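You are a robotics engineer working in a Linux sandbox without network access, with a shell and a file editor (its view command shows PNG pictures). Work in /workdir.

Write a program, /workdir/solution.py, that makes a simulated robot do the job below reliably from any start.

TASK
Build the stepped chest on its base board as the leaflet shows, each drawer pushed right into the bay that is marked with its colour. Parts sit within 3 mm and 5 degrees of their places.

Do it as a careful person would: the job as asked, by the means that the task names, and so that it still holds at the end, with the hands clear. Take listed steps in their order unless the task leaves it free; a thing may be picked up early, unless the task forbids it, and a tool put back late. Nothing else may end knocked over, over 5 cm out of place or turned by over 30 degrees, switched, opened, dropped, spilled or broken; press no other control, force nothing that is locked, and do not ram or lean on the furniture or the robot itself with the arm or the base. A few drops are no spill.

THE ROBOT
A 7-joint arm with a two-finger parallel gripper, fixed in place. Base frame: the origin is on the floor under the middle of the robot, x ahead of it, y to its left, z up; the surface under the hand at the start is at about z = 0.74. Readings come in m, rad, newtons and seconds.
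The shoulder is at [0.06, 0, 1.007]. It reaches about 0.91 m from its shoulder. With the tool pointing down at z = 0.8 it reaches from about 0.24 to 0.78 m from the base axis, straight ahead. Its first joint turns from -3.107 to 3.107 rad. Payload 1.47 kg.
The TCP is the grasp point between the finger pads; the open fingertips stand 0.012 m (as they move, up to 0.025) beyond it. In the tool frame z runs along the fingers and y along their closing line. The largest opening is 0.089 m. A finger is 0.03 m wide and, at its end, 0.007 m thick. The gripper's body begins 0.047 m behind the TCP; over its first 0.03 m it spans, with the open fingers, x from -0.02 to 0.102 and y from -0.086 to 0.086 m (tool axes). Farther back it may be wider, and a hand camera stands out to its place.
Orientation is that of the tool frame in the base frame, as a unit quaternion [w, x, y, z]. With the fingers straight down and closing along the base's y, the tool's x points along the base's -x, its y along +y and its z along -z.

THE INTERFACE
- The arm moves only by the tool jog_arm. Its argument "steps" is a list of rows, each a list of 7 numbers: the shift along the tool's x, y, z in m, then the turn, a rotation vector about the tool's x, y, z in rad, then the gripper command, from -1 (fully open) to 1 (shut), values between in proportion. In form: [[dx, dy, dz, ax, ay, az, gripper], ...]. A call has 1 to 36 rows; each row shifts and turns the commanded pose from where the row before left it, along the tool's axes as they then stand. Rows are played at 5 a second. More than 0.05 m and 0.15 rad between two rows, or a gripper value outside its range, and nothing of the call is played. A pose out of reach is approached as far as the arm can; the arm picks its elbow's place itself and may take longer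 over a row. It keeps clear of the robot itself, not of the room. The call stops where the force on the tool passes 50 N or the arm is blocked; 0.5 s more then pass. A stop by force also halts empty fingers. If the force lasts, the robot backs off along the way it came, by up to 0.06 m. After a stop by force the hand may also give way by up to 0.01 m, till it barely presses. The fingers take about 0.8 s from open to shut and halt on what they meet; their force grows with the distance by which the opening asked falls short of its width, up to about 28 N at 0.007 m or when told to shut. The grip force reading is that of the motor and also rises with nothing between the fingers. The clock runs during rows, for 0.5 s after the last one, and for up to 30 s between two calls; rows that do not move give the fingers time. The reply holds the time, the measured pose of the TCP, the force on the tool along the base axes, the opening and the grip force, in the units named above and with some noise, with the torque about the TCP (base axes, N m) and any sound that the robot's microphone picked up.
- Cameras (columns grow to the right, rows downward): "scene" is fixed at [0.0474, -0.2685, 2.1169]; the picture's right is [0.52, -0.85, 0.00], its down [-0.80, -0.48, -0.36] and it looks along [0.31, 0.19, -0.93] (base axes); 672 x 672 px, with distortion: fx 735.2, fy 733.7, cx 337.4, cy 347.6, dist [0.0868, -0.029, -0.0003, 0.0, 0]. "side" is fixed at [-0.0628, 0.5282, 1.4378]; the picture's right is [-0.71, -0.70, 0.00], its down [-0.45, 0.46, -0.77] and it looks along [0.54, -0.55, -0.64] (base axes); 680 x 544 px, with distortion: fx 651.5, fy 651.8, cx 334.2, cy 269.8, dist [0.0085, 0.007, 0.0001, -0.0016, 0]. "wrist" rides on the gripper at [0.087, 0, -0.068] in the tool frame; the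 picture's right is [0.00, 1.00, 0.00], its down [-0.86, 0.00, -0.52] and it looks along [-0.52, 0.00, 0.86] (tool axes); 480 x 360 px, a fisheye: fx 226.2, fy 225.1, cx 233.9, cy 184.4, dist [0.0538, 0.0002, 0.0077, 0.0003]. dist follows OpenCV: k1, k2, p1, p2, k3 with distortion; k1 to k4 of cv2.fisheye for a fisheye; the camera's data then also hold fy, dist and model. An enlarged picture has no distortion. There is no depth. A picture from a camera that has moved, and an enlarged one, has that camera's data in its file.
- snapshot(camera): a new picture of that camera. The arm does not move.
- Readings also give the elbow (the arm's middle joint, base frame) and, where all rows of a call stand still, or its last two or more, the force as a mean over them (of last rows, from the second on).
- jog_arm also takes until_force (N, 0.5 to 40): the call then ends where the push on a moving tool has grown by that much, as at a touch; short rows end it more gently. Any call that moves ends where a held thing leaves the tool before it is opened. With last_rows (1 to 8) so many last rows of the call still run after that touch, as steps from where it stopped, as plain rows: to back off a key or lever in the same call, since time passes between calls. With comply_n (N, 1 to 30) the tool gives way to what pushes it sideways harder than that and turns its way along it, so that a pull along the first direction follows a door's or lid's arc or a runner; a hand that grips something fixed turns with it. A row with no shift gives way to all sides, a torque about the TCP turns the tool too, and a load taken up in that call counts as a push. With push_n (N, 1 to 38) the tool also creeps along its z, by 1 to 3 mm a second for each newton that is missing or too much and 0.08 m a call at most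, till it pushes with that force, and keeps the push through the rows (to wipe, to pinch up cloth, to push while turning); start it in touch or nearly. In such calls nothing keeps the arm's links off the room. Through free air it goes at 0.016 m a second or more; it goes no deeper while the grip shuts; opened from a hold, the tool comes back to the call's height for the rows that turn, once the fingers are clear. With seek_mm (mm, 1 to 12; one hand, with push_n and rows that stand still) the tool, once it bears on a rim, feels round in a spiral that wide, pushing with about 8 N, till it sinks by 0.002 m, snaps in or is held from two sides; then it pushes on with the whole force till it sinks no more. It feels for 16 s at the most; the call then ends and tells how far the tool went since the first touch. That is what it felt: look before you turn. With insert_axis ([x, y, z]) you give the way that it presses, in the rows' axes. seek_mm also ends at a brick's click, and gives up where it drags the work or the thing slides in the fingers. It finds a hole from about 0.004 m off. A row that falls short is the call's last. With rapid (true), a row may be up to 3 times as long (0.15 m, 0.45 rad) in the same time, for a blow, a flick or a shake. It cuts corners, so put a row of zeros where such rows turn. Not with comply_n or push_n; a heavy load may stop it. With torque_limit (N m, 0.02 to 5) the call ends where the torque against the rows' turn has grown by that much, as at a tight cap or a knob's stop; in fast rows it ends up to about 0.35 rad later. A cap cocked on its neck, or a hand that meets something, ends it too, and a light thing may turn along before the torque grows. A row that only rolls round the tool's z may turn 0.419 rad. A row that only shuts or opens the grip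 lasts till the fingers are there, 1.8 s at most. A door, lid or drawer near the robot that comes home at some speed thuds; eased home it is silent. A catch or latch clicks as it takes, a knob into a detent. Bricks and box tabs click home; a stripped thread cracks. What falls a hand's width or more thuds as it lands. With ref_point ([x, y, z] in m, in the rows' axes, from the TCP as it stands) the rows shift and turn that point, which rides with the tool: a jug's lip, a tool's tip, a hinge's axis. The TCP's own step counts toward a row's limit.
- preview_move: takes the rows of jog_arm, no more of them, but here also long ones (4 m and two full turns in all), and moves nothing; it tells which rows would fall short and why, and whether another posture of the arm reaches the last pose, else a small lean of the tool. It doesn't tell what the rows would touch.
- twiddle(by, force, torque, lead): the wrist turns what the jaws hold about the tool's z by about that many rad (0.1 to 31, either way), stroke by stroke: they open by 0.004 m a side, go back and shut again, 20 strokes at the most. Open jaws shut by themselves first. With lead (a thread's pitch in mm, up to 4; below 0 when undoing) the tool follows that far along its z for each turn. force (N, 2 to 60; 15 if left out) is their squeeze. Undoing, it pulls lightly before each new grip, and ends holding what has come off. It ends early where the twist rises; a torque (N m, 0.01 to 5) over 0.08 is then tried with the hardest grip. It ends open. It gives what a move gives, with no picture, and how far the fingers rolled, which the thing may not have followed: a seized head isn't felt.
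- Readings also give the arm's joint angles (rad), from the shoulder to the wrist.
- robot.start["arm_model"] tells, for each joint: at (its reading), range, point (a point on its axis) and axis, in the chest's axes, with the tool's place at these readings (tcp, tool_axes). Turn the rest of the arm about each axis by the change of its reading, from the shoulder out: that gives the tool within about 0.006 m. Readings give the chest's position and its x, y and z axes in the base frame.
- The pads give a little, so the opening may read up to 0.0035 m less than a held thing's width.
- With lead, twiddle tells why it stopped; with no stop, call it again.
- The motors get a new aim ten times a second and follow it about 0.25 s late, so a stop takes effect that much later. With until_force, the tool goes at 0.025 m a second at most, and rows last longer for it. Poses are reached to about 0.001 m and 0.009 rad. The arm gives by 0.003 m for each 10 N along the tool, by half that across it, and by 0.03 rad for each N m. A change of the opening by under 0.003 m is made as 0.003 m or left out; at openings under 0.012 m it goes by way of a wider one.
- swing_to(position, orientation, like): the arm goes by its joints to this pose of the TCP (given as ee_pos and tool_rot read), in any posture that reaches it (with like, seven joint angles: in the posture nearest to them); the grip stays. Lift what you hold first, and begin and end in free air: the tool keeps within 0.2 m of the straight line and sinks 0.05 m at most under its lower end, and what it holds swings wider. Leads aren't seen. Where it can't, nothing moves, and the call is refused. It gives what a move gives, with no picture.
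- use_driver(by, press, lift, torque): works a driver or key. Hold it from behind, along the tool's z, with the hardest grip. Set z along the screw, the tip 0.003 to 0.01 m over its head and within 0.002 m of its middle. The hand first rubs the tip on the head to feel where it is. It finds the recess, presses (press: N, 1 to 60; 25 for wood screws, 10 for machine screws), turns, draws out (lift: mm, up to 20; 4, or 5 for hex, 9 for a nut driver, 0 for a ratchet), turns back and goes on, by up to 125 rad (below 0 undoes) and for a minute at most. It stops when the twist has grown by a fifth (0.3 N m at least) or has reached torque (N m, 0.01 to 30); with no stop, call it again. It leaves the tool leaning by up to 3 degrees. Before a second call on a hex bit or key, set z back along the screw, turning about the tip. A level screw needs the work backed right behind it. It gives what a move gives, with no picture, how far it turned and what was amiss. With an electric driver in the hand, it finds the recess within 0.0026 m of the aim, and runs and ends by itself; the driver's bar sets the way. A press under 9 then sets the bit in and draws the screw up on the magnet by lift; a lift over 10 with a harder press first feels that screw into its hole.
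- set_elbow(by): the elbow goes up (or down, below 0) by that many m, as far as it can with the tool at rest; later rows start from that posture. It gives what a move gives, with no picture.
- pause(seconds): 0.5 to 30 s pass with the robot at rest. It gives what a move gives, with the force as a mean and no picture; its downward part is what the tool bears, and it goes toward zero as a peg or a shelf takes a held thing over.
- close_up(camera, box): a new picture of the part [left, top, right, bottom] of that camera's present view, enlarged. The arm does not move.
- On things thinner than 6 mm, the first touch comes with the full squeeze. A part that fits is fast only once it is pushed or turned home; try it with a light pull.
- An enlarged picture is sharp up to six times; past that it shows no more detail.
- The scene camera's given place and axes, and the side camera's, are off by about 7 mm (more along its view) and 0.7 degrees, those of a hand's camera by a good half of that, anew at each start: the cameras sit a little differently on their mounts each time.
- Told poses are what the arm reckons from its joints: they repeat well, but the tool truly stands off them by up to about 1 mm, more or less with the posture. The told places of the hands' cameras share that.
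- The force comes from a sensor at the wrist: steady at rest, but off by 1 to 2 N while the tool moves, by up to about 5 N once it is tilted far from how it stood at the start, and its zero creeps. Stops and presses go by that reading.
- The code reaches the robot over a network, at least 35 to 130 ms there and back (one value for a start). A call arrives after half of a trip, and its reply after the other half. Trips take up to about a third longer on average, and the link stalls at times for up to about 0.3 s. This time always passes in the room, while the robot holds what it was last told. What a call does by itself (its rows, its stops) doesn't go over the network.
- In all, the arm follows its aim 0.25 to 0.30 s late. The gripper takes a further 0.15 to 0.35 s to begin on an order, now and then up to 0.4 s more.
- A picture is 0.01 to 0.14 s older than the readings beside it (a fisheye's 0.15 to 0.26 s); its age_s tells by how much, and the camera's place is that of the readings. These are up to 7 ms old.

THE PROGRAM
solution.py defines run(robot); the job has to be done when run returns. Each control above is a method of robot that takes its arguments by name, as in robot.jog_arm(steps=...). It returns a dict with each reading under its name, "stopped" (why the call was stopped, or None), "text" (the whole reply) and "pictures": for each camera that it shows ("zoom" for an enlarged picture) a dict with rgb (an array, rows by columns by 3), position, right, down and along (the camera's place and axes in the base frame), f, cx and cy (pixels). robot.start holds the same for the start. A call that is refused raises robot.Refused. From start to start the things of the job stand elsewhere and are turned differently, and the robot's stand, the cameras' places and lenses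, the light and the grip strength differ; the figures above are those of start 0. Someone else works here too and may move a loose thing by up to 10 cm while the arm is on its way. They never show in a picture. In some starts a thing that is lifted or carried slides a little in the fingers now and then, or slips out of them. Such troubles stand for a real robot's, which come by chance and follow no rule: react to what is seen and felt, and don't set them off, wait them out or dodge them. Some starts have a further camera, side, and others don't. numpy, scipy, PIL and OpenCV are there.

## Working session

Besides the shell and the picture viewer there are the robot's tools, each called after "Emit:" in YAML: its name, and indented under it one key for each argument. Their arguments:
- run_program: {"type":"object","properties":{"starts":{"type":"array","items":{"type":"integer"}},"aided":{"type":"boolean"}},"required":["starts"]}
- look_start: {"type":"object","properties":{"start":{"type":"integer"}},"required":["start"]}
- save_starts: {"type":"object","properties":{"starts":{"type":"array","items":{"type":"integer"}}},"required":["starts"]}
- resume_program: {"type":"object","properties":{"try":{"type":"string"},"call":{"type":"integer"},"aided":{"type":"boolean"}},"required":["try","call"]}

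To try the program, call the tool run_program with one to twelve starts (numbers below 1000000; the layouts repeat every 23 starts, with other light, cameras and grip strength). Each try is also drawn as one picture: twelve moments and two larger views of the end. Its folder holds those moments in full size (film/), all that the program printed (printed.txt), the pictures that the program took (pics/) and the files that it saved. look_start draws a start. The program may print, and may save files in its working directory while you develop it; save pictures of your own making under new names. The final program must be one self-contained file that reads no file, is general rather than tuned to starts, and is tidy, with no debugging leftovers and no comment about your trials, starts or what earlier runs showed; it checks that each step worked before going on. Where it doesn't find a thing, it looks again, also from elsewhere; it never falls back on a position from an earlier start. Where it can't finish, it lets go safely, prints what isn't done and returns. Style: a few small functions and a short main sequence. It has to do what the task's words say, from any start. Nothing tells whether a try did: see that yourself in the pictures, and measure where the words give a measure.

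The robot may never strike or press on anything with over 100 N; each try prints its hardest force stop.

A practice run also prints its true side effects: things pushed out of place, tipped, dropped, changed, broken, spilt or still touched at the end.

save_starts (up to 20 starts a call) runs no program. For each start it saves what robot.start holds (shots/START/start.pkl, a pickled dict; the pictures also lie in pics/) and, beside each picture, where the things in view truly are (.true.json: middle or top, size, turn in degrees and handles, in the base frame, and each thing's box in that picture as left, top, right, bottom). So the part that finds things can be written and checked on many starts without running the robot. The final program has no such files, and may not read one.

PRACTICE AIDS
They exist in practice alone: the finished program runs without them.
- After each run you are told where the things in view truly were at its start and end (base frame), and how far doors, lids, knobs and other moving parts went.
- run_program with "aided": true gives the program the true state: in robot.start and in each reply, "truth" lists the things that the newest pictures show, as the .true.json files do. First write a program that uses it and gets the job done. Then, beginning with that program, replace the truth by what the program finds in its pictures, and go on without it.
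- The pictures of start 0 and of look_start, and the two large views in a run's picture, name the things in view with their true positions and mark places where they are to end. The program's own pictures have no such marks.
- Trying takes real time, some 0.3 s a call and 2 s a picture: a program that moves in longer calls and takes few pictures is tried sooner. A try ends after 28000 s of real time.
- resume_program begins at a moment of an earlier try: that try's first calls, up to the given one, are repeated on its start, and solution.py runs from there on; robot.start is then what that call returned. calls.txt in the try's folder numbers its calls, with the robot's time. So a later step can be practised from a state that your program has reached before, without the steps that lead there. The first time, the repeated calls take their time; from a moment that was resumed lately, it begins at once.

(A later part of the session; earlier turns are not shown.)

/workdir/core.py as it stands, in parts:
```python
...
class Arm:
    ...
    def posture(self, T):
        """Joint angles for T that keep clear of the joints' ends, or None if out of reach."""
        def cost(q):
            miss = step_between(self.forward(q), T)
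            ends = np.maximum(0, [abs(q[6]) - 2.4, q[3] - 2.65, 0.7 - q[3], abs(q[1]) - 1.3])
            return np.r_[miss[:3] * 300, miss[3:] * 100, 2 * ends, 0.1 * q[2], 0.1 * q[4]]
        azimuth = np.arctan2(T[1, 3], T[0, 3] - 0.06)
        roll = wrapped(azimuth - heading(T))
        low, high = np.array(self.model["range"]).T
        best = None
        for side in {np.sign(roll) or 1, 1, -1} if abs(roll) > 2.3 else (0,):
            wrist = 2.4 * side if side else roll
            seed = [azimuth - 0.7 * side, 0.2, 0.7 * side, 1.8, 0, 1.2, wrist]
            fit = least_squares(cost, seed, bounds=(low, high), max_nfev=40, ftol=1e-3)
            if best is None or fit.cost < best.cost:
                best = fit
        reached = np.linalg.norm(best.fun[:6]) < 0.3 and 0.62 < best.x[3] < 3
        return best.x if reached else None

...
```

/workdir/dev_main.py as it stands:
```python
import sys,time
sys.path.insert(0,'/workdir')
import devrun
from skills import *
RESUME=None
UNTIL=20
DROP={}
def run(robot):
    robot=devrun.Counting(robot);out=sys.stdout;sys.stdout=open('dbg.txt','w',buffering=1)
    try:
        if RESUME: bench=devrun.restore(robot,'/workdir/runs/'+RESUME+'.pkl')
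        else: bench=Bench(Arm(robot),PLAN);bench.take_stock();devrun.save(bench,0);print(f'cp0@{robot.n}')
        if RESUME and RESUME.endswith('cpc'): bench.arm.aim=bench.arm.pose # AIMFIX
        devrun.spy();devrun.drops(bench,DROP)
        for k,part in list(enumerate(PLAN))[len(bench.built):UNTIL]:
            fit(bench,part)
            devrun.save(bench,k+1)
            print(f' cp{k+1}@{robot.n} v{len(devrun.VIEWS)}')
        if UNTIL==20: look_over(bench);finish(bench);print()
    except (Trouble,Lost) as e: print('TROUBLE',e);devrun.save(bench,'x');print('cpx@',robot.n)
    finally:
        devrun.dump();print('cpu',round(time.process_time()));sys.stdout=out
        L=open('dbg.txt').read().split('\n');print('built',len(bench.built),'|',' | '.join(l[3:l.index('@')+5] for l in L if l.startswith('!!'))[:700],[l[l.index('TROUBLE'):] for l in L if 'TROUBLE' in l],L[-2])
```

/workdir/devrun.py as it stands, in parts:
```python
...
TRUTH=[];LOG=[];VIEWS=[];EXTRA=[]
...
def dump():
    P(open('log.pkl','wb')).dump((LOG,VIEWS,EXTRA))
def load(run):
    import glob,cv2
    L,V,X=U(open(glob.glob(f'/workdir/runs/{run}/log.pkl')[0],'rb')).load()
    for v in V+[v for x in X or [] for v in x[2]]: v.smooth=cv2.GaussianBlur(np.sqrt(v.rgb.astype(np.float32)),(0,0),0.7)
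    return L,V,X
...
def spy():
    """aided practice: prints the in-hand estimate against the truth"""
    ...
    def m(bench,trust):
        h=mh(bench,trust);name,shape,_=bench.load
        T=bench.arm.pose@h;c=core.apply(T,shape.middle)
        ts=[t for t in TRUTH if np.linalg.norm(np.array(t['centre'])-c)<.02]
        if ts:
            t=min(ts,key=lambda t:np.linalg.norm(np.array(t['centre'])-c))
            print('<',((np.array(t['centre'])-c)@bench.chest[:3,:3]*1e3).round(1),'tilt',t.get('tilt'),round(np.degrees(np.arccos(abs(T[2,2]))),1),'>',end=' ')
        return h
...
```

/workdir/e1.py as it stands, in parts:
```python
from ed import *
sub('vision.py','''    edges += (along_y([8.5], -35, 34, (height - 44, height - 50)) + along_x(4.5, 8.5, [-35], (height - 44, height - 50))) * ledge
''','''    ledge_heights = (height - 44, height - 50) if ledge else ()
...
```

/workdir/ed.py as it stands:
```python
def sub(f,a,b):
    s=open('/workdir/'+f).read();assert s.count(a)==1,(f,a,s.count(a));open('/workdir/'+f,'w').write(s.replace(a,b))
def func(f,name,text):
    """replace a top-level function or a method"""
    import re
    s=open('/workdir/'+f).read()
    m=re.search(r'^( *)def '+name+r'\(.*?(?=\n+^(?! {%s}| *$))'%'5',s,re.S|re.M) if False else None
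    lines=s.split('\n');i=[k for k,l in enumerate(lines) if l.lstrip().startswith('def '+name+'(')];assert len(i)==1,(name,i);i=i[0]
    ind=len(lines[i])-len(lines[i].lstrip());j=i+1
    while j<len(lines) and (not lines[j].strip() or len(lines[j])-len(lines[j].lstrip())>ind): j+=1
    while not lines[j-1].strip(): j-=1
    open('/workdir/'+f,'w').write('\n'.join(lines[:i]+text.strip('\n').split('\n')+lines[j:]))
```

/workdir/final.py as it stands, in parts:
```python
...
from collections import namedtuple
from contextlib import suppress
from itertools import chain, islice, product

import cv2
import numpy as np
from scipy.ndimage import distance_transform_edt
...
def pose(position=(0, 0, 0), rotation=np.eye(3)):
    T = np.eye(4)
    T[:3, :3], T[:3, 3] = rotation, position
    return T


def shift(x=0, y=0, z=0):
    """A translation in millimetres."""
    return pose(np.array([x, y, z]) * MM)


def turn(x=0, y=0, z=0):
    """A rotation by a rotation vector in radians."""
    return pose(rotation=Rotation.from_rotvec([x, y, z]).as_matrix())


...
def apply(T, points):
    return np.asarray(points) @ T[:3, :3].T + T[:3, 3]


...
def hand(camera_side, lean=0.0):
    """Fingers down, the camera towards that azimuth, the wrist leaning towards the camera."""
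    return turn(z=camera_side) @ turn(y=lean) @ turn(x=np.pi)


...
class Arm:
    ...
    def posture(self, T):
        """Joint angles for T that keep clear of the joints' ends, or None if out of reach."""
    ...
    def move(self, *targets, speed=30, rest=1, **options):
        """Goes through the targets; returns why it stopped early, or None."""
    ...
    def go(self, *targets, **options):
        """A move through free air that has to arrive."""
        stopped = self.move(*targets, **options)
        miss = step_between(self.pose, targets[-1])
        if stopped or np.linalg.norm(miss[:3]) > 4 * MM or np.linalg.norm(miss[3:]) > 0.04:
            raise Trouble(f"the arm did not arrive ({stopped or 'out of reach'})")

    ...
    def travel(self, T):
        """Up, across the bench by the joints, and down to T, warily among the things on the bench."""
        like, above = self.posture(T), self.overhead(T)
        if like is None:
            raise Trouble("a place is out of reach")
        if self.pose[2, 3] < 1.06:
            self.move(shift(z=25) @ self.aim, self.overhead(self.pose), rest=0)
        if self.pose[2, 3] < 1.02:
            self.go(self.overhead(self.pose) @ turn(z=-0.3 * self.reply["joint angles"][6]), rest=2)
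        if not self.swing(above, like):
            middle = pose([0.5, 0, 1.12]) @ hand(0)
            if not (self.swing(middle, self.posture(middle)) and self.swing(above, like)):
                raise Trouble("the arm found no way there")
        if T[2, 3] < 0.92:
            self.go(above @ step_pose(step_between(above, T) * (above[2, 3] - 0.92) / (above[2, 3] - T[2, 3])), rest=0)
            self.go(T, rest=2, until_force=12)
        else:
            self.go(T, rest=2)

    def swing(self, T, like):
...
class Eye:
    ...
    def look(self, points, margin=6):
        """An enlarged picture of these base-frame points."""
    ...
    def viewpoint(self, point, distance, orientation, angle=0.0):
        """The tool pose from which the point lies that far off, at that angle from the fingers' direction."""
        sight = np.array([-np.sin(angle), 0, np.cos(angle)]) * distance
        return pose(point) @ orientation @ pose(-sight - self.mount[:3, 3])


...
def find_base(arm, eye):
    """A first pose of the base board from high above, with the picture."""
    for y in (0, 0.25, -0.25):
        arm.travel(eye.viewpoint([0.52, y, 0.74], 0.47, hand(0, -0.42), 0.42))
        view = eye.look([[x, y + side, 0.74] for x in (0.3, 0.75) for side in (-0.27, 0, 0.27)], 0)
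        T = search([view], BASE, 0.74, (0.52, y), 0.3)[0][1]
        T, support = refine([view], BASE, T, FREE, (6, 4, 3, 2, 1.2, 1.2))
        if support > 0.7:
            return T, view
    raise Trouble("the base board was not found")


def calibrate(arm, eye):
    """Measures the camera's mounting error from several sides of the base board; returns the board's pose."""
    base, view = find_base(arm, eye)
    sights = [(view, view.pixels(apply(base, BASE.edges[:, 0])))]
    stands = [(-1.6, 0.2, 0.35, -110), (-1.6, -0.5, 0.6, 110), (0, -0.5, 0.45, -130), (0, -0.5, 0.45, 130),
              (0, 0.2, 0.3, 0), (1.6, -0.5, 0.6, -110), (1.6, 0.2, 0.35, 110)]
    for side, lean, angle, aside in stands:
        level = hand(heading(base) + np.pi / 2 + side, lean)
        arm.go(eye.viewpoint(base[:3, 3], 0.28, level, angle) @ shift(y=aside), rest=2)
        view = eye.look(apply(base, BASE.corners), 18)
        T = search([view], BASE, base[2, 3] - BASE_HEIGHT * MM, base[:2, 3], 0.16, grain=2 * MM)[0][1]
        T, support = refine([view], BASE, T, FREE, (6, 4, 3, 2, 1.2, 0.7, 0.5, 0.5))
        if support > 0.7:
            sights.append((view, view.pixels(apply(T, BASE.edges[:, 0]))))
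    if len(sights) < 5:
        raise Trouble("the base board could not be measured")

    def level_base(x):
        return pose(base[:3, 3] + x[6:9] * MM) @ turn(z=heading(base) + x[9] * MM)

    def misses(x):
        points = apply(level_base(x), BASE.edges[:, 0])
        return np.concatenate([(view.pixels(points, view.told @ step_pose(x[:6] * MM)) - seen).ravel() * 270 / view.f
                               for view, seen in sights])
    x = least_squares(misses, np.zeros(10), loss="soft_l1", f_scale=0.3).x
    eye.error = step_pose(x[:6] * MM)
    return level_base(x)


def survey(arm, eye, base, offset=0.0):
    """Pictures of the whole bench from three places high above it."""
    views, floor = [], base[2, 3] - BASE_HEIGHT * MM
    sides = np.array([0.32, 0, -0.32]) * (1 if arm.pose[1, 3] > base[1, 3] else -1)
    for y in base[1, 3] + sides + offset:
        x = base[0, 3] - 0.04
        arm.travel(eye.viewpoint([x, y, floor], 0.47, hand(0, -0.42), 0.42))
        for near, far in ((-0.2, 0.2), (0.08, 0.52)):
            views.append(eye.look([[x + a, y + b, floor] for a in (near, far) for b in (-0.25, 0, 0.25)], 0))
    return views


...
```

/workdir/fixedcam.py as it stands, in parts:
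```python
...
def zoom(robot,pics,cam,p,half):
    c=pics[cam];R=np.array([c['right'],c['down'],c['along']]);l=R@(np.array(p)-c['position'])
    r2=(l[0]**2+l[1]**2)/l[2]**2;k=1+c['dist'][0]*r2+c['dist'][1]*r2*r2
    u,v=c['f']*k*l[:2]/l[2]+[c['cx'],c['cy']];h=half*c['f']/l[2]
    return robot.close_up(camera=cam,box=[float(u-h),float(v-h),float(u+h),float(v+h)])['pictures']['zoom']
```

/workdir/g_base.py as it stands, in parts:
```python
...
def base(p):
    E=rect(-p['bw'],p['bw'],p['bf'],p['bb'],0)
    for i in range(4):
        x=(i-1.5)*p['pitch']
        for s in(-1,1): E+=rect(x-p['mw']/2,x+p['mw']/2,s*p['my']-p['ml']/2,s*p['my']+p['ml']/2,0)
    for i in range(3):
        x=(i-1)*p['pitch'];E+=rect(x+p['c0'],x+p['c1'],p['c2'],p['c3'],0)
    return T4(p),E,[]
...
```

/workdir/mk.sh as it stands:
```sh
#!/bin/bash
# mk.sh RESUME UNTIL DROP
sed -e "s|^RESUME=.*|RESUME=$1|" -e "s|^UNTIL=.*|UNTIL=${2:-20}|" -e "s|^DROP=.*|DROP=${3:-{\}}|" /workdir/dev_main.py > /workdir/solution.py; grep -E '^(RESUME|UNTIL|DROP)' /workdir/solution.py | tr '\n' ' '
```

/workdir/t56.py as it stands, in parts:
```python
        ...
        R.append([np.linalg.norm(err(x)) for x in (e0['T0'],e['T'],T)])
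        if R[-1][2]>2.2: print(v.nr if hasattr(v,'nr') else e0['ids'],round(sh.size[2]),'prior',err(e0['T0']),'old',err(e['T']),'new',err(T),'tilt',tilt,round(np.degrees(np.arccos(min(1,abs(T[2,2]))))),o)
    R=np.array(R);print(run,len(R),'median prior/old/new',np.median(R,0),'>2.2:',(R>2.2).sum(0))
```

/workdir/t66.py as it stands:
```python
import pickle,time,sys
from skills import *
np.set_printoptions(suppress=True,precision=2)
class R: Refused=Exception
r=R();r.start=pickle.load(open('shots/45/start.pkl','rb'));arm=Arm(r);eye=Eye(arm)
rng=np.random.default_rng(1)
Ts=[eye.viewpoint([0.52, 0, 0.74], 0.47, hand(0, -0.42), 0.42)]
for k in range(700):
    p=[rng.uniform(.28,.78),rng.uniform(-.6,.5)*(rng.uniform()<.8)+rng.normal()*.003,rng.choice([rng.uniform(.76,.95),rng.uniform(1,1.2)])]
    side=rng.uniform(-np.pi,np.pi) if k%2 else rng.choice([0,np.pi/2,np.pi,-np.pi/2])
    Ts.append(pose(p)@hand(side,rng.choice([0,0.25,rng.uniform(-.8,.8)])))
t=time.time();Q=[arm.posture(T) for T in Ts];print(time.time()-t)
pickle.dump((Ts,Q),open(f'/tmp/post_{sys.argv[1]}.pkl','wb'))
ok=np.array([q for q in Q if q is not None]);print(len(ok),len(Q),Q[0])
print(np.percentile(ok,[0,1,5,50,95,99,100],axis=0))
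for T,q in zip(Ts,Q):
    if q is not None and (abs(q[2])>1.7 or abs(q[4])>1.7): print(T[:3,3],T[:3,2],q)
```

```bash
cd /workdir; python3 - <<'E'
from ed import *
sub('core.py','''        low, high = np.array(self.model["range"]).T
''','''        low, high = np.array(self.model["range"]).T
        low[2], high[2] = -1.8, 1.8
''')
E
python3 t66.py new; python3 - <<'E'
import pickle,numpy as np
np.set_printoptions(suppress=True,precision=2)
Ts,A=pickle.load(open('/tmp/post_old.pkl','rb'));_,B=pickle.load(open('/tmp/post_new.pkl','rb'))
for T,a,b in zip(Ts,A,B):
    if (a is None)!=(b is None) or a is not None and abs(a-b).max()>.4: print(T[:3,3],T[:3,2],a,b)
E
sed -n '/^def look_around/,$p' hunt.py
```

```text
22.394413709640503
521 701 [ 0.68 -0.66 -0.49  2.27 -0.43  1.08  0.34]
[[-2.24 -1.37 -1.67  0.63 -2.1  -0.72 -2.73]
 [-1.63 -1.19 -1.4   0.72 -1.24  0.14 -2.65]
 [-1.25 -0.84 -1.02  0.93 -0.78  0.48 -2.41]
 [-0.    0.24  0.    1.82  0.    1.21  0.29]
 [ 1.07  0.92  0.88  2.67  0.76  1.86  2.49]
 [ 1.64  1.15  1.33  2.86  1.06  2.08  2.72]
 [ 2.23  1.33  1.64  2.99  1.47  2.61  2.83]]
[0.31 0.27 0.78] [ 0.35  0.2  -0.91] [ 0.76  0.05 -0.09  2.68 -1.75  0.06  1.88]
[0.48 0.   0.79] [ 0.59 -0.33 -0.74] [ 0.33  0.11 -0.25  2.6  -2.09  0.41 -0.55]
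[0.61 0.22 0.83] [ 0.71  0.07 -0.7 ] [ 0.34  0.4   0.01  2.07 -2.1   0.21  2.28]
[ 0.47 -0.    1.11] [ 0.41 -0.   -0.91] [ 1.95  0.91 -2.4   2.22  0.81  1.32 -0.64] [ 0.68 -0.66 -0.49  2.27 -0.43  1.08  0.34]
[0.44 0.21 1.03] [ 0.22  0.11 -0.97] [-1.05 -1.09  1.01  2.18  1.03  1.51  2.4 ] [ 1.94 -0.92 -1.02  2.19 -0.91  1.36 -2.41]
[0.66 0.18 1.07] [ 0.19  0.16 -0.97] [ 0.96  0.47 -0.94  1.39  0.54  1.27  2.44] [ 0.61  0.35 -0.45  1.41  0.28  1.2   2.58]
[ 0.55 -0.    1.17] [ 0.  0. -1.] [ 2.2  -0.92 -1.12  1.24 -1.    2.12 -2.52] [-2.24 -0.97  1.06  1.24  1.06  2.17  2.49]
[0.7  0.   0.95] [ 0.16  0.   -0.99] [-0.78  0.83  1.19  1.45 -0.85  1.23 -2.68] [ 0.78  0.81 -1.15  1.45  0.81  1.21  2.72]
[ 0.57 -0.    1.1 ] [ 0.  0. -1.] [ 2.06 -0.79 -1.39  1.44 -0.8   1.78 -2.62] [-2.13 -0.96  1.25  1.42  0.98  1.92  2.52]
[0.63 0.   1.01] [ 0.23  0.02 -0.97] [-1.18  0.69  1.53  1.76 -0.8   1.18 -2.72] [ 1.16  0.59 -1.45  1.77  0.73  1.13  2.6 ]
[ 0.37 -0.37  1.16] [ 0. -0. -1.] [-0.89  0.09  0.01  1.37 -0.    1.69 -2.45] [-1.34  0.1   0.5   1.37 -0.05  1.69 -2.42]
[ 0.52 -0.05  0.86] [ 0.24 -0.07 -0.97] [-1.72 -0.82  1.56  2.36  1.14  0.85  2.57] [-1.6   0.33  1.48  2.41 -0.73  0.56 -2.4 ]
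[0.64 0.01 0.78] [-0.12  0.   -0.99] [-0.77  1.07  1.12  1.56 -0.96  1.28 -2.6 ] [ 0.82  1.13 -1.18  1.55  1.03  1.33  2.6 ]
[ 0.52 -0.29  1.16] [ 0.25  0.   -0.97] [-0.42  0.1  -0.22  1.42  0.17  1.42  2.49] [-0.    0.12 -0.69  1.42  0.24  1.43  2.45]
[0.48 0.   0.79] [ 0.59 -0.33 -0.74] [-0.76  1.13  1.22  2.56  0.98 -1.53  2.41] [ 0.33  0.11 -0.25  2.6  -2.09  0.41 -0.55]
[0.34 0.01 0.87] [ 0.56 -0.43 -0.71] [-0.68 -0.6   1.47  2.77  2.62 -0.38  1.94] None
[0.64 0.   0.94] [ 0.25  0.   -0.97] [ 1.12  0.67 -1.35  1.86  0.84  0.99  2.62] [-1.03  0.51  1.19  1.88 -0.65  0.89 -2.71]
[0.31 0.03 0.8 ] [-0.  0. -1.] [-1.02 -1.15  1.34  2.88  1.24  1.22  1.56] [-0.78 -0.68  1.1   2.93  0.9   0.79  1.79]
[ 0.45 -0.    0.77] [ 0.  0. -1.] [ 1.38  0.6  -1.31  2.48  0.96  0.73  2.45] [-1.35  0.53  1.27  2.49 -0.88  0.68 -2.51]
[ 0.56 -0.11  1.05] [ 0.  0. -1.] [-1.27  0.28  1.22  1.64 -0.27  1.41 -2.47] [-0.91  0.16  0.77  1.65 -0.11  1.38 -2.59]
[0.29 0.02 0.9 ] [ 0. -0. -1.] [ 2.22  1.33 -2.25  2.85  0.85  1.52 -2.27] [ 1.09 -1.32 -0.89  2.85 -0.85  1.51 -0.7 ]
[0.77 0.   1.07] [ 0.25  0.   -0.97] [-0.44  1.05  1.47  0.74 -1.22  1.65 -2.81] [ 0.45  1.02 -1.41  0.74  1.15  1.63  2.83]
[0.28 0.   0.81] [-0. -0. -1.] None [ 0.95 -1.22 -1.2   2.99 -1.16  1.28  2.38]
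[ 0.51 -0.31  1.02] [ 0.  0. -1.] [-0.39  0.24 -0.25  1.6   0.06  1.31  2.49] [-0.03  0.28 -0.68  1.6   0.18  1.33  2.41]
[0.75 0.02 0.83] [ 0.  0. -1.] [-0.44  1.21  1.07  0.97 -0.98  1.4  -2.76] [ 0.54  1.33 -1.33  0.95  1.24  1.52  2.77]
def look_around(arm, eye, point, extent):
    """Pictures of the space within extent (mm) of a point, from above and from four sides."""
    slants = [(turn(aside, ahead) @ hand(0, -0.3), 0.3) for aside, ahead in ((0, 0.1), (0.45, 0.1), (0, 0.5), (-0.45, 0.1))]
    views = []
    for attitude, angle in slants + [(hand(np.pi), 0.5)]:
        T = eye.viewpoint(point, 0.38, turn(z=np.arctan2(point[1], point[0])) @ attitude, angle)
        with suppress(Trouble):
            arm.travel(pose([*arm.overhead(T)[:2, 3], 1.07], T[:3, :3]))
            views.append(eye.look(point + box_corners(np.outer(extent, (-1, 1))) * MM, 0))
    return views
```

```bash
cd /workdir; python3 - <<'E'
from ed import *
sub('core.py','''            middle = pose([0.5, 0, 1.12]) @ hand(0)
            if not (self.swing(middle, self.posture(middle)) and self.swing(above, like)):
''','''            middle = pose([0.5, 0, 1.12]) @ hand(0)
            plain = self.posture(middle)
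            if not (self.swing(middle, plain) and (self.swing(above, like) or self.swing(above, plain))):
''')
sub('hunt.py','from contextlib import suppress\n','')
sub('core.py','import cv2\n','from contextlib import suppress\nimport cv2\n')
sub('vision.py','''        arm.travel(eye.viewpoint([0.52, y, 0.74], 0.47, hand(0, -0.42), 0.42))
        view = eye.look(''','''        with suppress(Trouble):
            arm.travel(eye.viewpoint([0.52, y, 0.74], 0.47, hand(0, -0.42), 0.42))
        view = eye.look(''')
sub('vision.py','''        arm.go(eye.viewpoint(base[:3, 3], 0.28, level, angle) @ shift(y=aside), rest=2)
''','''        arm.move(eye.viewpoint(base[:3, 3], 0.28, level, angle) @ shift(y=aside), rest=2)
''')
sub('vision.py','''        arm.travel(eye.viewpoint([x, y, floor], 0.47, hand(0, -0.42), 0.42))
        for near''','''        with suppress(Trouble):
            arm.travel(eye.viewpoint([x, y, floor], 0.47, hand(0, -0.42), 0.42))
        for near''')
E
python3 build.py; python3 lint.py; awk 'length>124{print FILENAME": "FNR": "length}' final.py; cp final.py solution.py
python3 - <<'E'
# where the many calls of start 41 went
import re,collections
L=[l.split() for l in open('/workdir/runs/052_start41/calls.txt')]
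print(len(L),collections.Counter(l[3] for l in L))
E
ls runs/052_start41/pics | wc -l
```

```text
1795 lines
undefined ['reason', 'refusal']
unused ['__init__', '_']
[]
['        print(f"Stopped: {reason}.")', '        print("Not done:", ", ".join(part.name for part in bench.wanted) or "the last check of the drawers")']
1344 Counter({'jog_arm': 896, 'close_up': 303, 'swing_to': 105, 'preview_move': 40})
612
```

View /workdir/runs/052_start41/film.png

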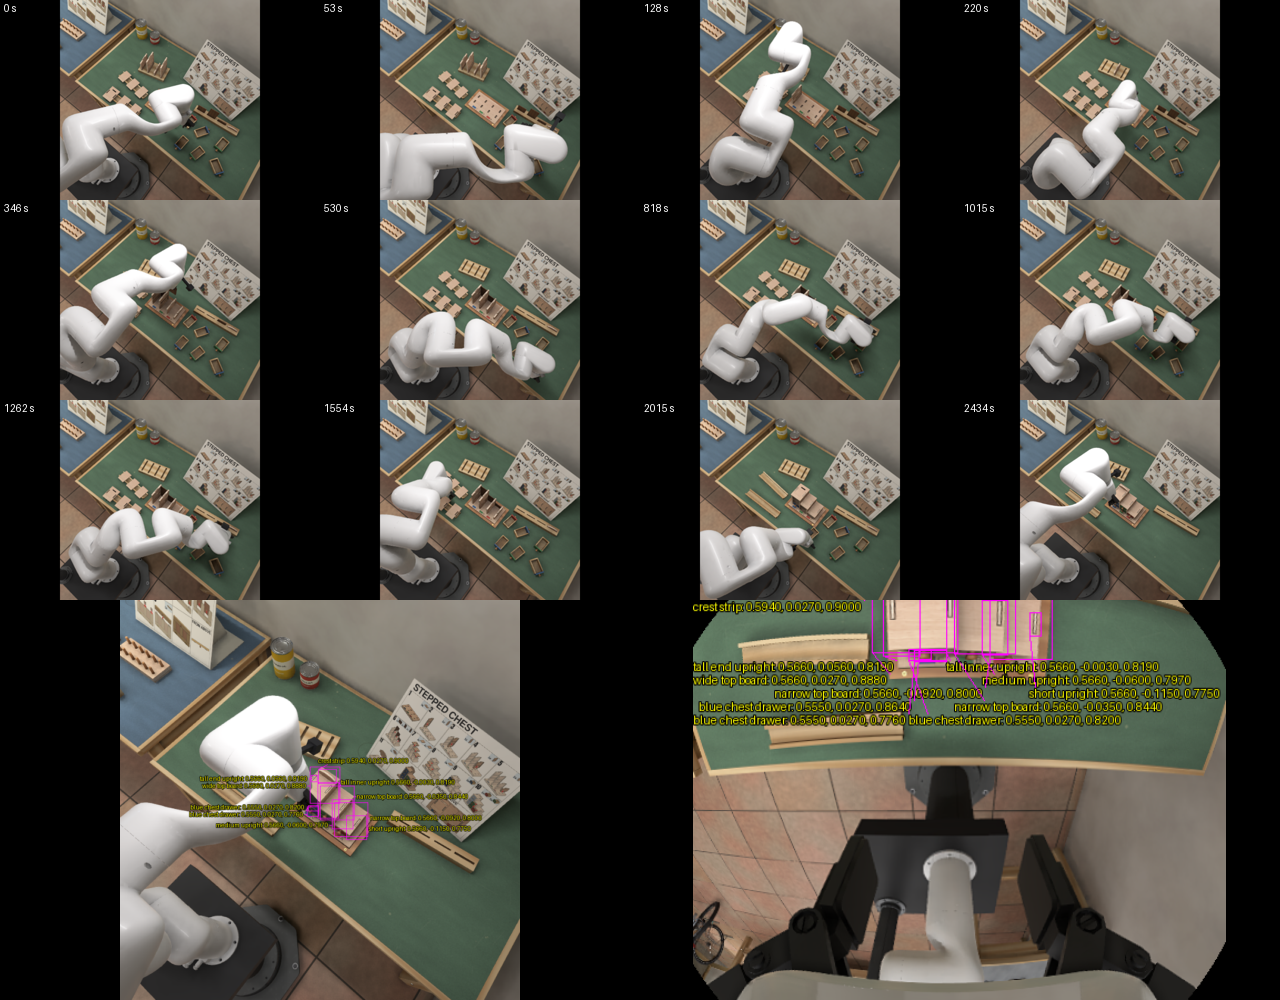

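```bash
cd /workdir; python3 - <<'E'
import glob,cv2,numpy as np,re
fs=sorted(glob.glob('runs/052_start41/pics/*zoom.png'),key=lambda s:int(re.findall(r'(\d+)_zoom',s)[0]))
L=[l.split() for l in open('runs/052_start41/calls.txt')]
cl=[l for l in L if l[3]=='close_up']
sel=[(f,c) for f,c in zip(fs,cl) if 330<float(c[1])<1560]
print(len(sel))
sel=sel[::max(1,len(sel)//60)][:70]
ims=[]
for f,c in sel:
    i=cv2.resize(cv2.imread(f),(170,170));cv2.putText(i,c[0],(3,14),0,.5,(0,255,255),1);ims.append(i)
while len(ims)%10: ims.append(ims[0]*0)
cv2.imwrite('/tmp/m.png',np.vstack([np.hstack(ims[k:k+10]) for k in range(0,len(ims),10)]))
E
```

```text
180
```

View /tmp/m.png

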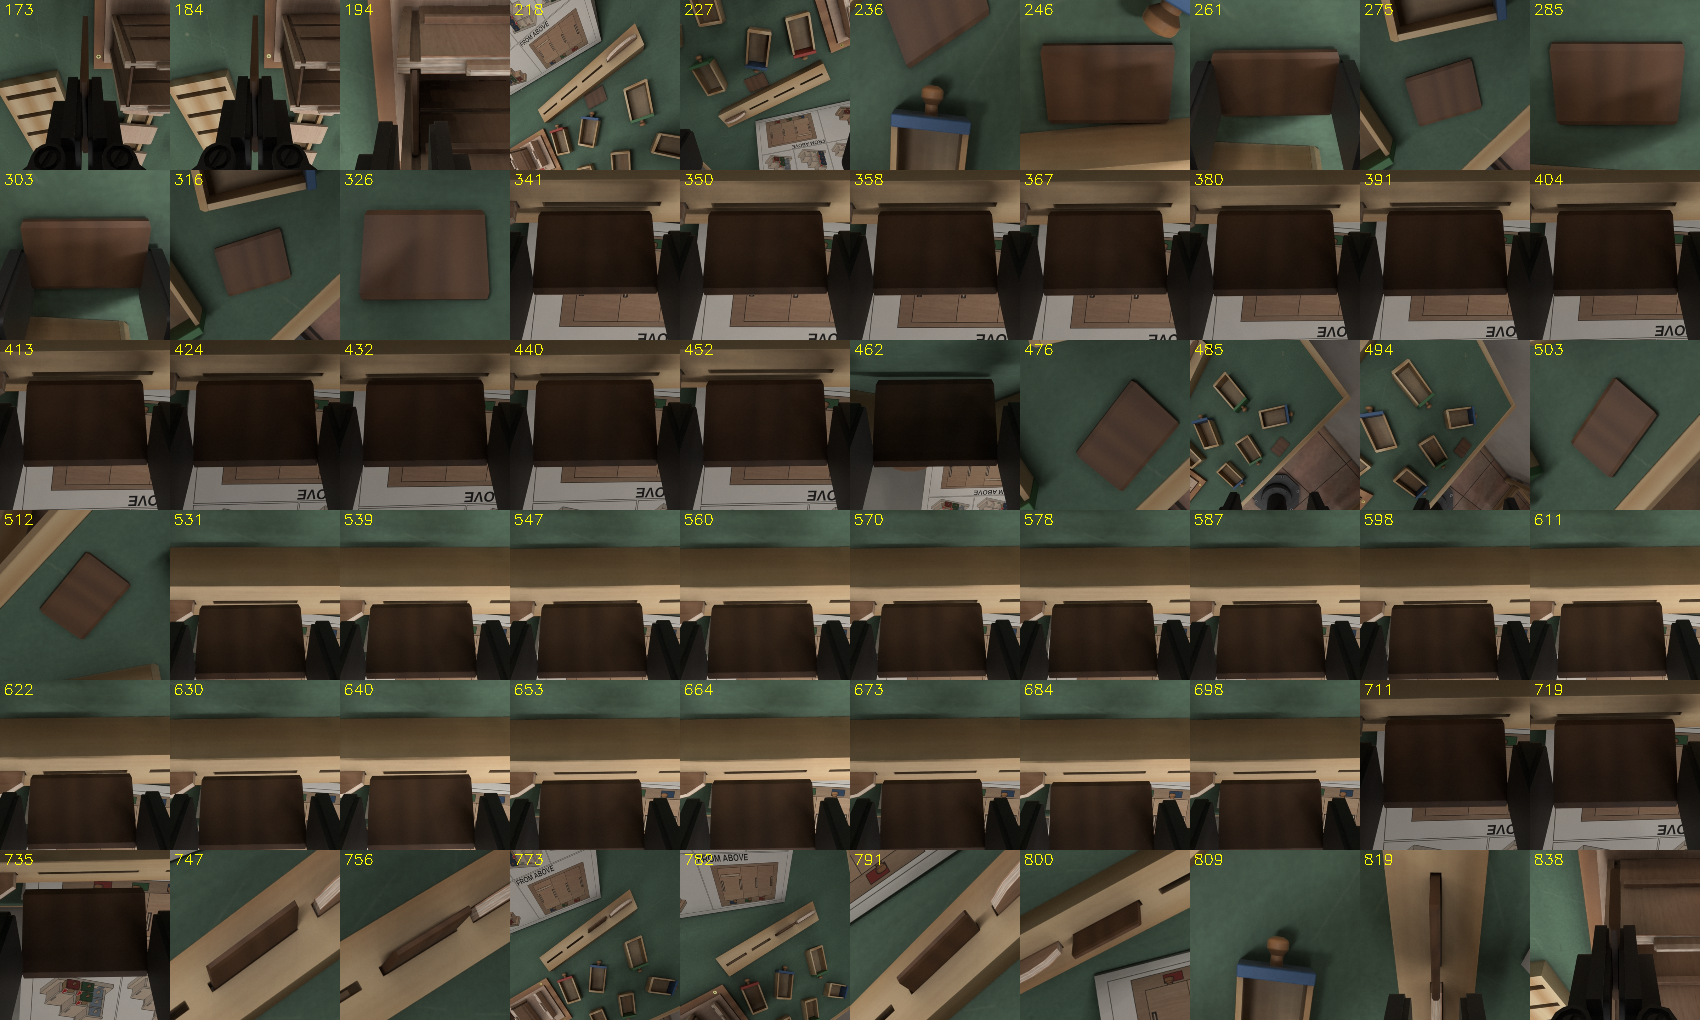

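```bash
cd /workdir; cp final.py fallback_055.py; cat >> devrun.py <<'E'

def spy_slot():
    """aided practice: at the mouth, where the held part truly is against the nearest true slot, and what is believed"""
    import handling
    lu,mg=handling.line_up,handling.measure_guides;slots=[]
    def guides(bench,gs,point):
        D=mg(bench,gs,point)
        if gs and gs[0].name=='slot': print('\n    G',(D[:3,3]@bench.chest[:3,:3]*1e3).round(1),end=' ')
        return D
    def line(bench,stand,mouth,lead,way):
        h=lu(bench,stand,mouth,lead,way);name,shape,_=bench.load
        T=bench.arm.pose@h;c=core.apply(T,shape.middle)
        ts=[t for t in TRUTH if t['name']==name]
        if ts and SLOTS:
            t=ts[0];s=min(SLOTS,key=lambda s:np.linalg.norm((np.array(s['centre'])-c)[:2]))
            d=np.array(t['centre'])-s['centre']
            if np.linalg.norm(d[:2])<.02:
                R=core.turn(z=np.radians(s['yaw']))[:3,:3]
                print('SLOT',(d@R*1e3).round(0),'aim',((core.apply(mouth,lead)-s['centre'])@R*1e3).round(1)[:2],end=' ')
        return h
    handling.line_up,handling.measure_guides=line,guides
SLOTS=[]
E
python3 - <<'E'
import json
d=json.load(open('/workdir/shots/45/pics/000_scene.true.json'))
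L=d if isinstance(d,list) else d.get('things',d)
print([t for t in L if 'short back' in str(t)] if isinstance(L,list) else d.keys())
E
```

```text
[{'name': 'short back panel', 'centre': [0.65, -0.489, 0.775], 'size': [0.053, 0.004, 0.038], 'yaw': -96.0, 'tilt': 0, 'foot_top_z': [0.756, 0.793], 'box': [434, 171, 460, 194]}]
```

```bash
cd /workdir; python3 - <<'E'
from ed import *
sub('dev_main.py','''        if RESUME: bench=''','''        import json,os
        sf='/workdir/runs/'+str(RESUME).split('/')[0]+'/slots.json'
        devrun.SLOTS[:]=json.load(open(sf)) if os.path.exists(sf) else [t for t in robot.start.get('truth',[]) if 'panel' in t['name'] or 'crest' in t['name']]
        json.dump(devrun.SLOTS,open('slots.json','w'))
        if RESUME: bench=''')
sub('dev_main.py','devrun.spy();','devrun.spy();devrun.spy_slot();')
sub('devrun.py','np.arccos(abs(T[2,2]))','np.arccos(min(1,abs(T[2,2])))')
E
./mk.sh None 7 '{5:0.4,6:0.15}'
```

```text
RESUME=None UNTIL=7 DROP={5:0.4,6:0.15} 
```

Emit:
run_program:
  starts: [41,45,42]
  aided: true

```text
start 41: the program ran to its end; ended at 1124 s after 597 calls; force stops 0; side effects: none; picture: runs/055_start41/film.png
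truly, at the start (base frame, m): tall end upright middle [0.725, 0.239, 0.819], turned -78.0 degrees; tall inner upright middle [0.746, 0.14, 0.819], turned -78.0 degrees; medium upright middle [0.715, 0.286, 0.797], turned -78.0 degrees; short upright middle [0.735, 0.191, 0.775], turned -78.0 degrees; tall back panel middle [0.674, -0.286, 0.807], turned -86.0 degrees; medium back panel middle [0.669, -0.216, 0.787], turned -86.0 degrees; short back panel middle [0.679, -0.355, 0.775], turned -86.0 degrees; wide top board middle [0.405, 0.311, 0.764], turned -90.0 degrees; narrow top board middle [0.405, 0.208, 0.764], turned -90.0 degrees; narrow top board middle [0.405, 0.115, 0.764], turned -90.0 degrees; crest strip middle [0.685, -0.425, 0.77], turned -86.0 degrees; blue chest drawer middle [0.565, -0.297, 0.758], turned 57.0 degrees; shelf board middle [0.559, 0.335, 0.763], turned -97.0 degrees; blue chest drawer middle [0.426, -0.237, 0.758], turned -96.0 degrees; shelf board middle [0.548, 0.251, 0.763], turned -97.0 degrees; blue chest drawer middle [0.443, -0.466, 0.758], turned -35.0 degrees
truly, at the end (base frame, m): tall end upright middle [0.565, 0.056, 0.819], turned -90.0 degrees; tall inner upright middle [0.718, 0.02, 0.746], turned -78.0 degrees; medium upright middle [0.715, 0.286, 0.797], turned -78.0 degrees; short upright middle [0.735, 0.19, 0.775], turned -78.0 degrees; tall back panel middle [0.674, -0.286, 0.807], turned -86.0 degrees; medium back panel middle [0.669, -0.216, 0.787], turned -86.0 degrees; short back panel middle [0.679, -0.355, 0.775], turned -86.0 degrees; wide top board middle [0.405, 0.311, 0.764], turned -90.0 degrees; narrow top board middle [0.405, 0.208, 0.764], turned -90.0 degrees; narrow top board middle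 [0.405, 0.115, 0.764], turned -90.0 degrees; crest strip middle [0.685, -0.425, 0.77], turned -86.0 degrees; blue chest drawer middle [0.565, -0.297, 0.758], turned 57.0 degrees; shelf board middle [0.559, 0.335, 0.763], turned -97.0 degrees; blue chest drawer middle [0.426, -0.237, 0.758], turned -96.0 degrees; shelf board middle [0.548, 0.251, 0.763], turned -97.0 degrees; blue chest drawer middle [0.443, -0.466, 0.758], turned -35.0 degrees
built 1 | tall inner upright: it slipped out of the fingers @78 w | tall inner upright: it had to be drawn into the open @117  | tall inner upright: it had to be drawn into the open @201  | tall inner upright: it had to be drawn into the open @240  | tall inner upright: it had to be drawn into the open @279  | tall inner upright: it had to be drawn into the open @318  | tall inner upright: it had to be drawn into the open @402  | tall inner upright: it had to be drawn into the open @441  | tall inner upright: it had to be drawn into the open @480  | tall inner upright: it had to be drawn into the open @519  | tall inner upright: it had to be drawn into the open @558  | tall inner upright: it had to be ['TROUBLE it had to be drawn into the open'] cpu 215

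start 45: the program ran to its end; ended at 495 s after 291 calls; force stops 0; side effects: none; picture: runs/055_start45/film.png
truly, at the start (base frame, m): tall end upright middle [0.725, 0.121, 0.819], turned -61.0 degrees; tall inner upright middle [0.774, 0.032, 0.819], turned -61.0 degrees; medium upright middle [0.702, 0.163, 0.797], turned -61.0 degrees; short upright middle [0.749, 0.077, 0.775], turned -61.0 degrees; tall back panel middle [0.657, -0.42, 0.807], turned -96.0 degrees; medium back panel middle [0.664, -0.35, 0.787], turned -96.0 degrees; short back panel middle [0.65, -0.489, 0.775], turned -96.0 degrees; wide top board middle [0.392, 0.29, 0.764], turned -88.0 degrees; narrow top board middle [0.395, 0.186, 0.764], turned -88.0 degrees; narrow top board middle [0.398, 0.093, 0.764], turned -88.0 degrees; crest strip middle [0.643, -0.559, 0.77], turned -96.0 degrees; blue chest drawer middle [0.548, -0.436, 0.758], turned 98.0 degrees; shelf board middle [0.504, 0.28, 0.763], turned -90.0 degrees; blue chest drawer middle [0.437, -0.307, 0.758], turned -109.0 degrees; shelf board middle [0.504, 0.195, 0.763], turned -90.0 degrees; blue chest drawer middle [0.393, -0.498, 0.758], turned -86.0 degrees
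truly, at the end (base frame, m): tall end upright middle [0.566, -0.044, 0.819], turned -90.0 degrees; tall inner upright middle [0.565, -0.103, 0.819], turned -90.0 degrees; medium upright middle [0.565, -0.16, 0.797], turned -90.0 degrees; short upright middle [0.565, -0.215, 0.775], turned -90.0 degrees; tall back panel middle [0.602, -0.073, 0.821], turned 89.0 degrees; medium back panel middle [0.602, -0.129, 0.799], turned -90.0 degrees; short back panel middle [0.602, -0.187, 0.777], turned 90.0 degrees; wide top board middle [0.392, 0.29, 0.764], turned -88.0 degrees; narrow top board middle [0.395, 0.186, 0.764], turned -88.0 degrees; narrow top board middle [0.398, 0.093, 0.764], turned -88.0 degrees; crest strip middle [0.642, -0.559, 0.77], turned -96.0 degrees; blue chest drawer middle [0.548, -0.436, 0.758], turned 98.0 degrees; shelf board middle [0.504, 0.28, 0.763], turned -90.0 degrees; blue chest drawer middle [0.437, -0.307, 0.758], turned -109.0 degrees; shelf board middle [0.504, 0.195, 0.763], turned -90.0 degrees; blue chest drawer middle [0.393, -0.498, 0.758], turned -86.0 degrees
built 7 | medium back panel: DROPPED @200  [] cpu 77

start 42: the program ran to its end; ended at 758 s after 415 calls; force stops 0; side effects: none; picture: runs/055_start42/film.png
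truly, at the start (base frame, m): tall end upright middle [0.692, 0.076, 0.819], turned -103.0 degrees; tall inner upright middle [0.67, -0.023, 0.819], turned -103.0 degrees; medium upright middle [0.703, 0.123, 0.797], turned -103.0 degrees; short upright middle [0.681, 0.027, 0.775], turned -103.0 degrees; tall back panel middle [0.557, -0.413, 0.807], turned -90.0 degrees; medium back panel middle [0.558, -0.343, 0.787], turned -90.0 degrees; short back panel middle [0.557, -0.483, 0.775], turned -90.0 degrees; wide top board middle [0.282, 0.29, 0.764], turned -80.0 degrees; narrow top board middle [0.3, 0.188, 0.764], turned -80.0 degrees; narrow top board middle [0.316, 0.096, 0.764], turned -80.0 degrees; crest strip middle [0.556, -0.553, 0.77], turned -90.0 degrees; blue chest drawer middle [0.453, -0.427, 0.758], turned -96.0 degrees; shelf board middle [0.552, 0.237, 0.763], turned -109.0 degrees; blue chest drawer middle [0.336, -0.348, 0.758], turned -93.0 degrees; shelf board middle [0.524, 0.156, 0.763], turned -109.0 degrees; blue chest drawer middle [0.336, -0.525, 0.758], turned 24.0 degrees
truly, at the end (base frame, m): tall end upright middle [0.465, -0.044, 0.819], turned -90.0 degrees; tall inner upright middle [0.465, -0.103, 0.819], turned -90.0 degrees; medium upright middle [0.465, -0.16, 0.797], turned -90.0 degrees; short upright middle [0.465, -0.215, 0.775], turned -90.0 degrees; tall back panel middle [0.502, -0.072, 0.821], turned -90.0 degrees; medium back panel middle [0.502, -0.129, 0.799], turned -90.0 degrees; short back panel middle [0.502, -0.187, 0.777], turned 90.0 degrees; wide top board middle [0.282, 0.29, 0.764], turned -80.0 degrees; narrow top board middle [0.3, 0.188, 0.764], turned -80.0 degrees; narrow top board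 middle [0.316, 0.096, 0.764], turned -80.0 degrees; crest strip middle [0.555, -0.552, 0.77], turned -90.0 degrees; blue chest drawer middle [0.45, -0.427, 0.758], turned -95.0 degrees; shelf board middle [0.552, 0.237, 0.763], turned -109.0 degrees; blue chest drawer middle [0.336, -0.348, 0.758], turned -93.0 degrees; shelf board middle [0.524, 0.156, 0.763], turned -109.0 degrees; blue chest drawer middle [0.336, -0.525, 0.758], turned 24.0 degrees
/workdir/handling.py:383: RuntimeWarning: invalid value encountered in arccos
  print(f"\n  restage w{handle.width:.0f} lean {np.arccos(-(thing.pose @ handle.pose)[2, 2]):.2f} {np.arccos(-(T @ handle.pose)[2, 2]):.2f} to", apply(inv(bench.chest) @ T, thing.shape.middle).round(3) * 1e3, T[2, :3].round(), f"@{bench.arm.robot.n}", end=" ")  # DEBUG
built 7 | medium back panel: DROPPED @174  | short back panel: DROPPED @284  [] cpu 111
```

```bash
cd /workdir; cut -c1-330 runs/055_start41/dbg.txt | head -40; grep -n "drag" runs/055_start41/trace.txt | cut -c1-200 | head -24
```

```text
wide t 0.86 1.00 narrow 0.87 0.92 narrow 0.86 0.98 shelf  0.92 1.00 shelf  0.91 0.96 shelf  0.91 0.95   rack 0.97 0.94 0.81 0.92  rack 0.87 0.78 0.55 0.78  lacks [] spots 21
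cp0@46
tall end  0.86 c16h0 held 0.50 SLID 0.90 g8.5 [  0.1  -2.5  -5.9 -15.1  -0.9   3.2] < [-0.3 -0.2  0.5] tilt 1 0.0 > held 0.88 < [ 0.2 -0.   0. ] tilt 0 0.0 > ok 0.93 0.7  cp1@68 v17
tall inne 0.82 c15h0 
!! tall inner upright: it slipped out of the fingers @78 w0.0 [-78. 110. 168.] hunt1 0.85 exam 0.83 0.26 0.36 0.68 0.83 0.83 [-18. 172. -11.] [-1.0, -0.01, 0.04] flat 0.72 
  drag [-21.  21.   0.] 
!! tall inner upright: it had to be drawn into the open @117 w0.0 [-64. 127.  45.] hunt2 0.96 exam 0.72 0.23 0.33 0.59 0.72 0.72 [-37. 152. -12.] [-1.0, -0.01, 0.05] exam 0.14 0.22 0.15 0.19 0.16 0.15 [-170.  182.   57.] [-0.0, 0.03, -1.0] hunt3 0.97 exam 0.82 0.28 0.36 0.68 0.82 0.82 [-37. 152. -12.] [-1.0, -0.0, 0.05] flat 0.7
  drag [ -0. -30.   0.] 
!! tall inner upright: it had to be drawn into the open @201 w0.0 [ 24. 151.  47.] hunt4 0.96 exam 0.83 0.27 0.36 0.63 0.83 0.82 [-13. 152. -12.] [-1.0, -0.0, 0.04] flat 0.69 
  drag [ 0. 30.  0.] 
!! tall inner upright: it had to be drawn into the open @240 w0.0 [-74. 152.  44.] hunt5 0.92 exam 0.85 0.28 0.36 0.69 0.86 0.86 [-41. 153. -12.] [-1.0, 0.0, 0.06] 
  drag [ -0. -30.   0.] 
!! tall inner upright: it had to be drawn into the open @279 w0.0 [ 21. 152.  46.] hunt6 0.95 exam 0.85 0.29 0.38 0.67 0.85 0.85 [-15. 154. -12.] [-1.0, -0.01, 0.05] 
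  drag [ 0. 30.  0.] 
!! tall inner upright: it had to be drawn into the open @318 w0.0 [-77. 155.  45.] hunt7 0.88 exam 0.77 0.26 0.33 0.65 0.78 0.78 [-42. 155. -12.] [-1.0, -0.01, 0.05] flat 0.66 exam 0.15 0.24 0.18 0.21 0.18 0.16 [-170.  182.   58.] [0.0, 0.01, -1.0] hunt8 0.90 exam 0.85 0.29 0.36 0.66 0.85 0.85 [-42. 155. -12.] [-1.0, -0.0, 0.05]
  drag [-11. -28.   0.] 
!! tall inner upright: it had to be drawn into the open @402 w0.0 [ 18. 131.  46.] hunt9 0.96 exam 0.85 0.28 0.36 0.68 0.85 0.85 [-19. 146. -12.] [-1.0, -0.01, 0.05] flat 0.71 
  drag [ -0. -30.   0.] 
!! tall inner upright: it had to be drawn into the open @441 w0.0 [ 44. 146.  46.] hunt10 0.96 exam 0.87 0.29 0.38 0.70 0.87 0.87 [  9. 147. -12.] [-1.0, -0.01, 0.05] 
  drag [ 0. 30.  0.] 
!! tall inner upright: it had to be drawn into the open @480 w0.0 [-54. 147.  44.] hunt11 0.94 exam 0.91 0.28 0.36 0.73 0.91 0.91 [-19. 149. -12.] [-1.0, -0.01, 0.05] flat 0.69 
  drag [ -0. -30.   0.] 
!! tall inner upright: it had to be drawn into the open @519 w0.0 [ 43. 149.  47.] hunt12 0.95 exam 0.82 0.28 0.34 0.66 0.82 0.82 [  4. 149. -12.] [-1.0, -0.01, 0.05] flat 0.66 
  drag [ 0. 30.  0.] 
!! tall inner upright: it had to be drawn into the open @558 w0.0 [-57. 150.  44.] hunt13 0.91 exam 0.86 0.26 0.35 0.67 0.86 0.85 [-22. 150. -12.] [-1.0, -0.01, 0.05] flat 0.69 
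  drag [ 0. 30.  0.] 
!! tall inner upright: it had to be drawn into the open @597 w0.0 [-85. 150.  45.] TROUBLE it had to be drawn into the open
cpx@ 597
cpu 215
76:112 swing_to drag/travel/swing p[ 610.     9.6 1070.4] q-0.43 0.29 0.55 1.42 -0.15 1.47 0.12 w88.8 F[-0.1 -0.2 -0.2]  
77:113 jog_arm drag/travel/dropping p[668.1   9.8 920. ] q-0.35 0.55 0.48 1.49 -0.27 1.17 0.18 w0.0 F[ 0.3 -0.3 -0.5]  
78:114 jog_arm drag/travel/dropping p[712.6  10.1 801.4] q-0.25 0.85 0.39 1.34 -0.35 1.02 0.20 w0.0 F[-0.1 -0.1  0. ]  
79:115 jog_arm take/restage/drag p[714.3  11.7 775.2] q-0.24 0.89 0.38 1.33 -0.35 0.98 0.21 w0.0 F[-0.5 -0.3  0. ] stopped in row 11: the force on the tool changed by as much as was asked; the command
80:116 jog_arm take/restage/drag p[694.5  31.6 775.4] q-0.24 0.82 0.38 1.47 -0.36 0.92 0.26 w0.0 F[ 1.5 -1.2  3.5]  
81:117 jog_arm restage/drag/glide p[693.2  32.7 802.7] q-0.24 0.78 0.39 1.46 -0.34 0.97 0.24 w0.0 F[ 0.  -0.2  0. ]  
135:196 swing_to drag/travel/swing p[ 609.7  -21.3 1070. ] q-0.46 0.29 0.52 1.42 -0.14 1.47 0.05 w88.8 F[ 0.  -0.3 -0.1]  
136:197 jog_arm drag/travel/dropping p[670.6 -23.8 920.5] q-0.38 0.56 0.45 1.46 -0.26 1.18 0.11 w0.0 F[ 0.1 -0.2 -0.2]  
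137:198 jog_arm drag/travel/dropping p[716.8 -25.1 802.1] q-0.30 0.87 0.40 1.29 -0.35 1.05 0.14 w0.0 F[-0.2 -0.1 -0.2]  
138:199 jog_arm take/restage/drag p[717.3 -25.4 777.3] q-0.29 0.91 0.38 1.30 -0.36 1.00 0.14 w0.0 F[ 0.4 -0.3  0.7] stopped in row 11: the force on the tool changed by as much as was asked; the comman
139:200 jog_arm take/restage/drag p[718.3 -54.1 776.3] q-0.33 0.92 0.38 1.29 -0.35 1.00 0.09 w0.0 F[0.  1.6 4.4]  
140:201 jog_arm restage/drag/glide p[717.  -55.6 804.3] q-0.34 0.87 0.38 1.28 -0.34 1.05 0.09 w0.0 F[-0.2 -0.4 -0.2]  
164:235 swing_to drag/travel/swing p[ 609.4   10.9 1070.7] q-0.42 0.29 0.54 1.42 -0.15 1.47 -0.41 w88.4 F[-0.3 -0.2  0.4]  
165:236 jog_arm drag/travel/dropping p[670.4  12.8 919.5] q-0.34 0.56 0.47 1.47 -0.26 1.17 -0.35 w0.0 F[-0.3 -0.3  0. ]  
166:237 jog_arm drag/travel/dropping p[717.9  13.  801.3] q-0.24 0.87 0.39 1.30 -0.34 1.04 -0.33 w0.0 F[-0.2 -0.2 -0.2]  
167:238 jog_arm take/restage/drag p[718.3  13.1 775.4] q-0.23 0.91 0.38 1.31 -0.35 0.99 -0.33 w0.0 F[-0.2 -0.5  0.4] stopped in row 12: the force on the tool changed by as much as was asked; the comma
168:239 jog_arm take/restage/drag p[719.1  41.6 775.4] q-0.19 0.92 0.37 1.29 -0.35 0.99 -0.28 w0.0 F[-1.2 -2.1  3.8]  
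169:240 jog_arm restage/drag/glide p[717.8  43.1 801.7] q-0.19 0.87 0.38 1.29 -0.34 1.04 -0.28 w0.0 F[-0.4 -0.4 -0.1]  
193:274 swing_to drag/travel/swing p[ 610.1  -18.2 1070.3] q0.33 0.28 -0.45 1.42 0.12 1.47 -0.63 w88.8 F[-0.2 -0.3 -0.3]  
194:275 jog_arm drag/travel/dropping p[671.4 -20.9 920.4] q0.26 0.55 -0.38 1.46 0.22 1.17 -0.69 w0.0 F[0.1 0.  0.3]  
195:276 jog_arm drag/travel/dropping p[718.9 -21.9 804.3] q0.18 0.85 -0.31 1.29 0.28 1.03 -0.70 w0.0 F[-0.2 -0.5 -0.2]  
196:277 jog_arm take/restage/drag p[719.  -22.4 777. ] q0.17 0.90 -0.30 1.30 0.28 0.99 -0.71 w0.0 F[-0.4 -0.2  0.5] stopped in row 12: the force on the tool changed by as much as was asked; the comman
197:278 jog_arm take/restage/drag p[719.9 -51.5 776.4] q0.12 0.90 -0.30 1.29 0.28 0.99 -0.75 w0.0 F[-1.9  1.   5.9]  
198:279 jog_arm restage/drag/glide p[718.  -52.3 803.5] q0.12 0.85 -0.30 1.29 0.27 1.03 -0.75 w0.0 F[-0.4 -0.4 -0.4]  
```

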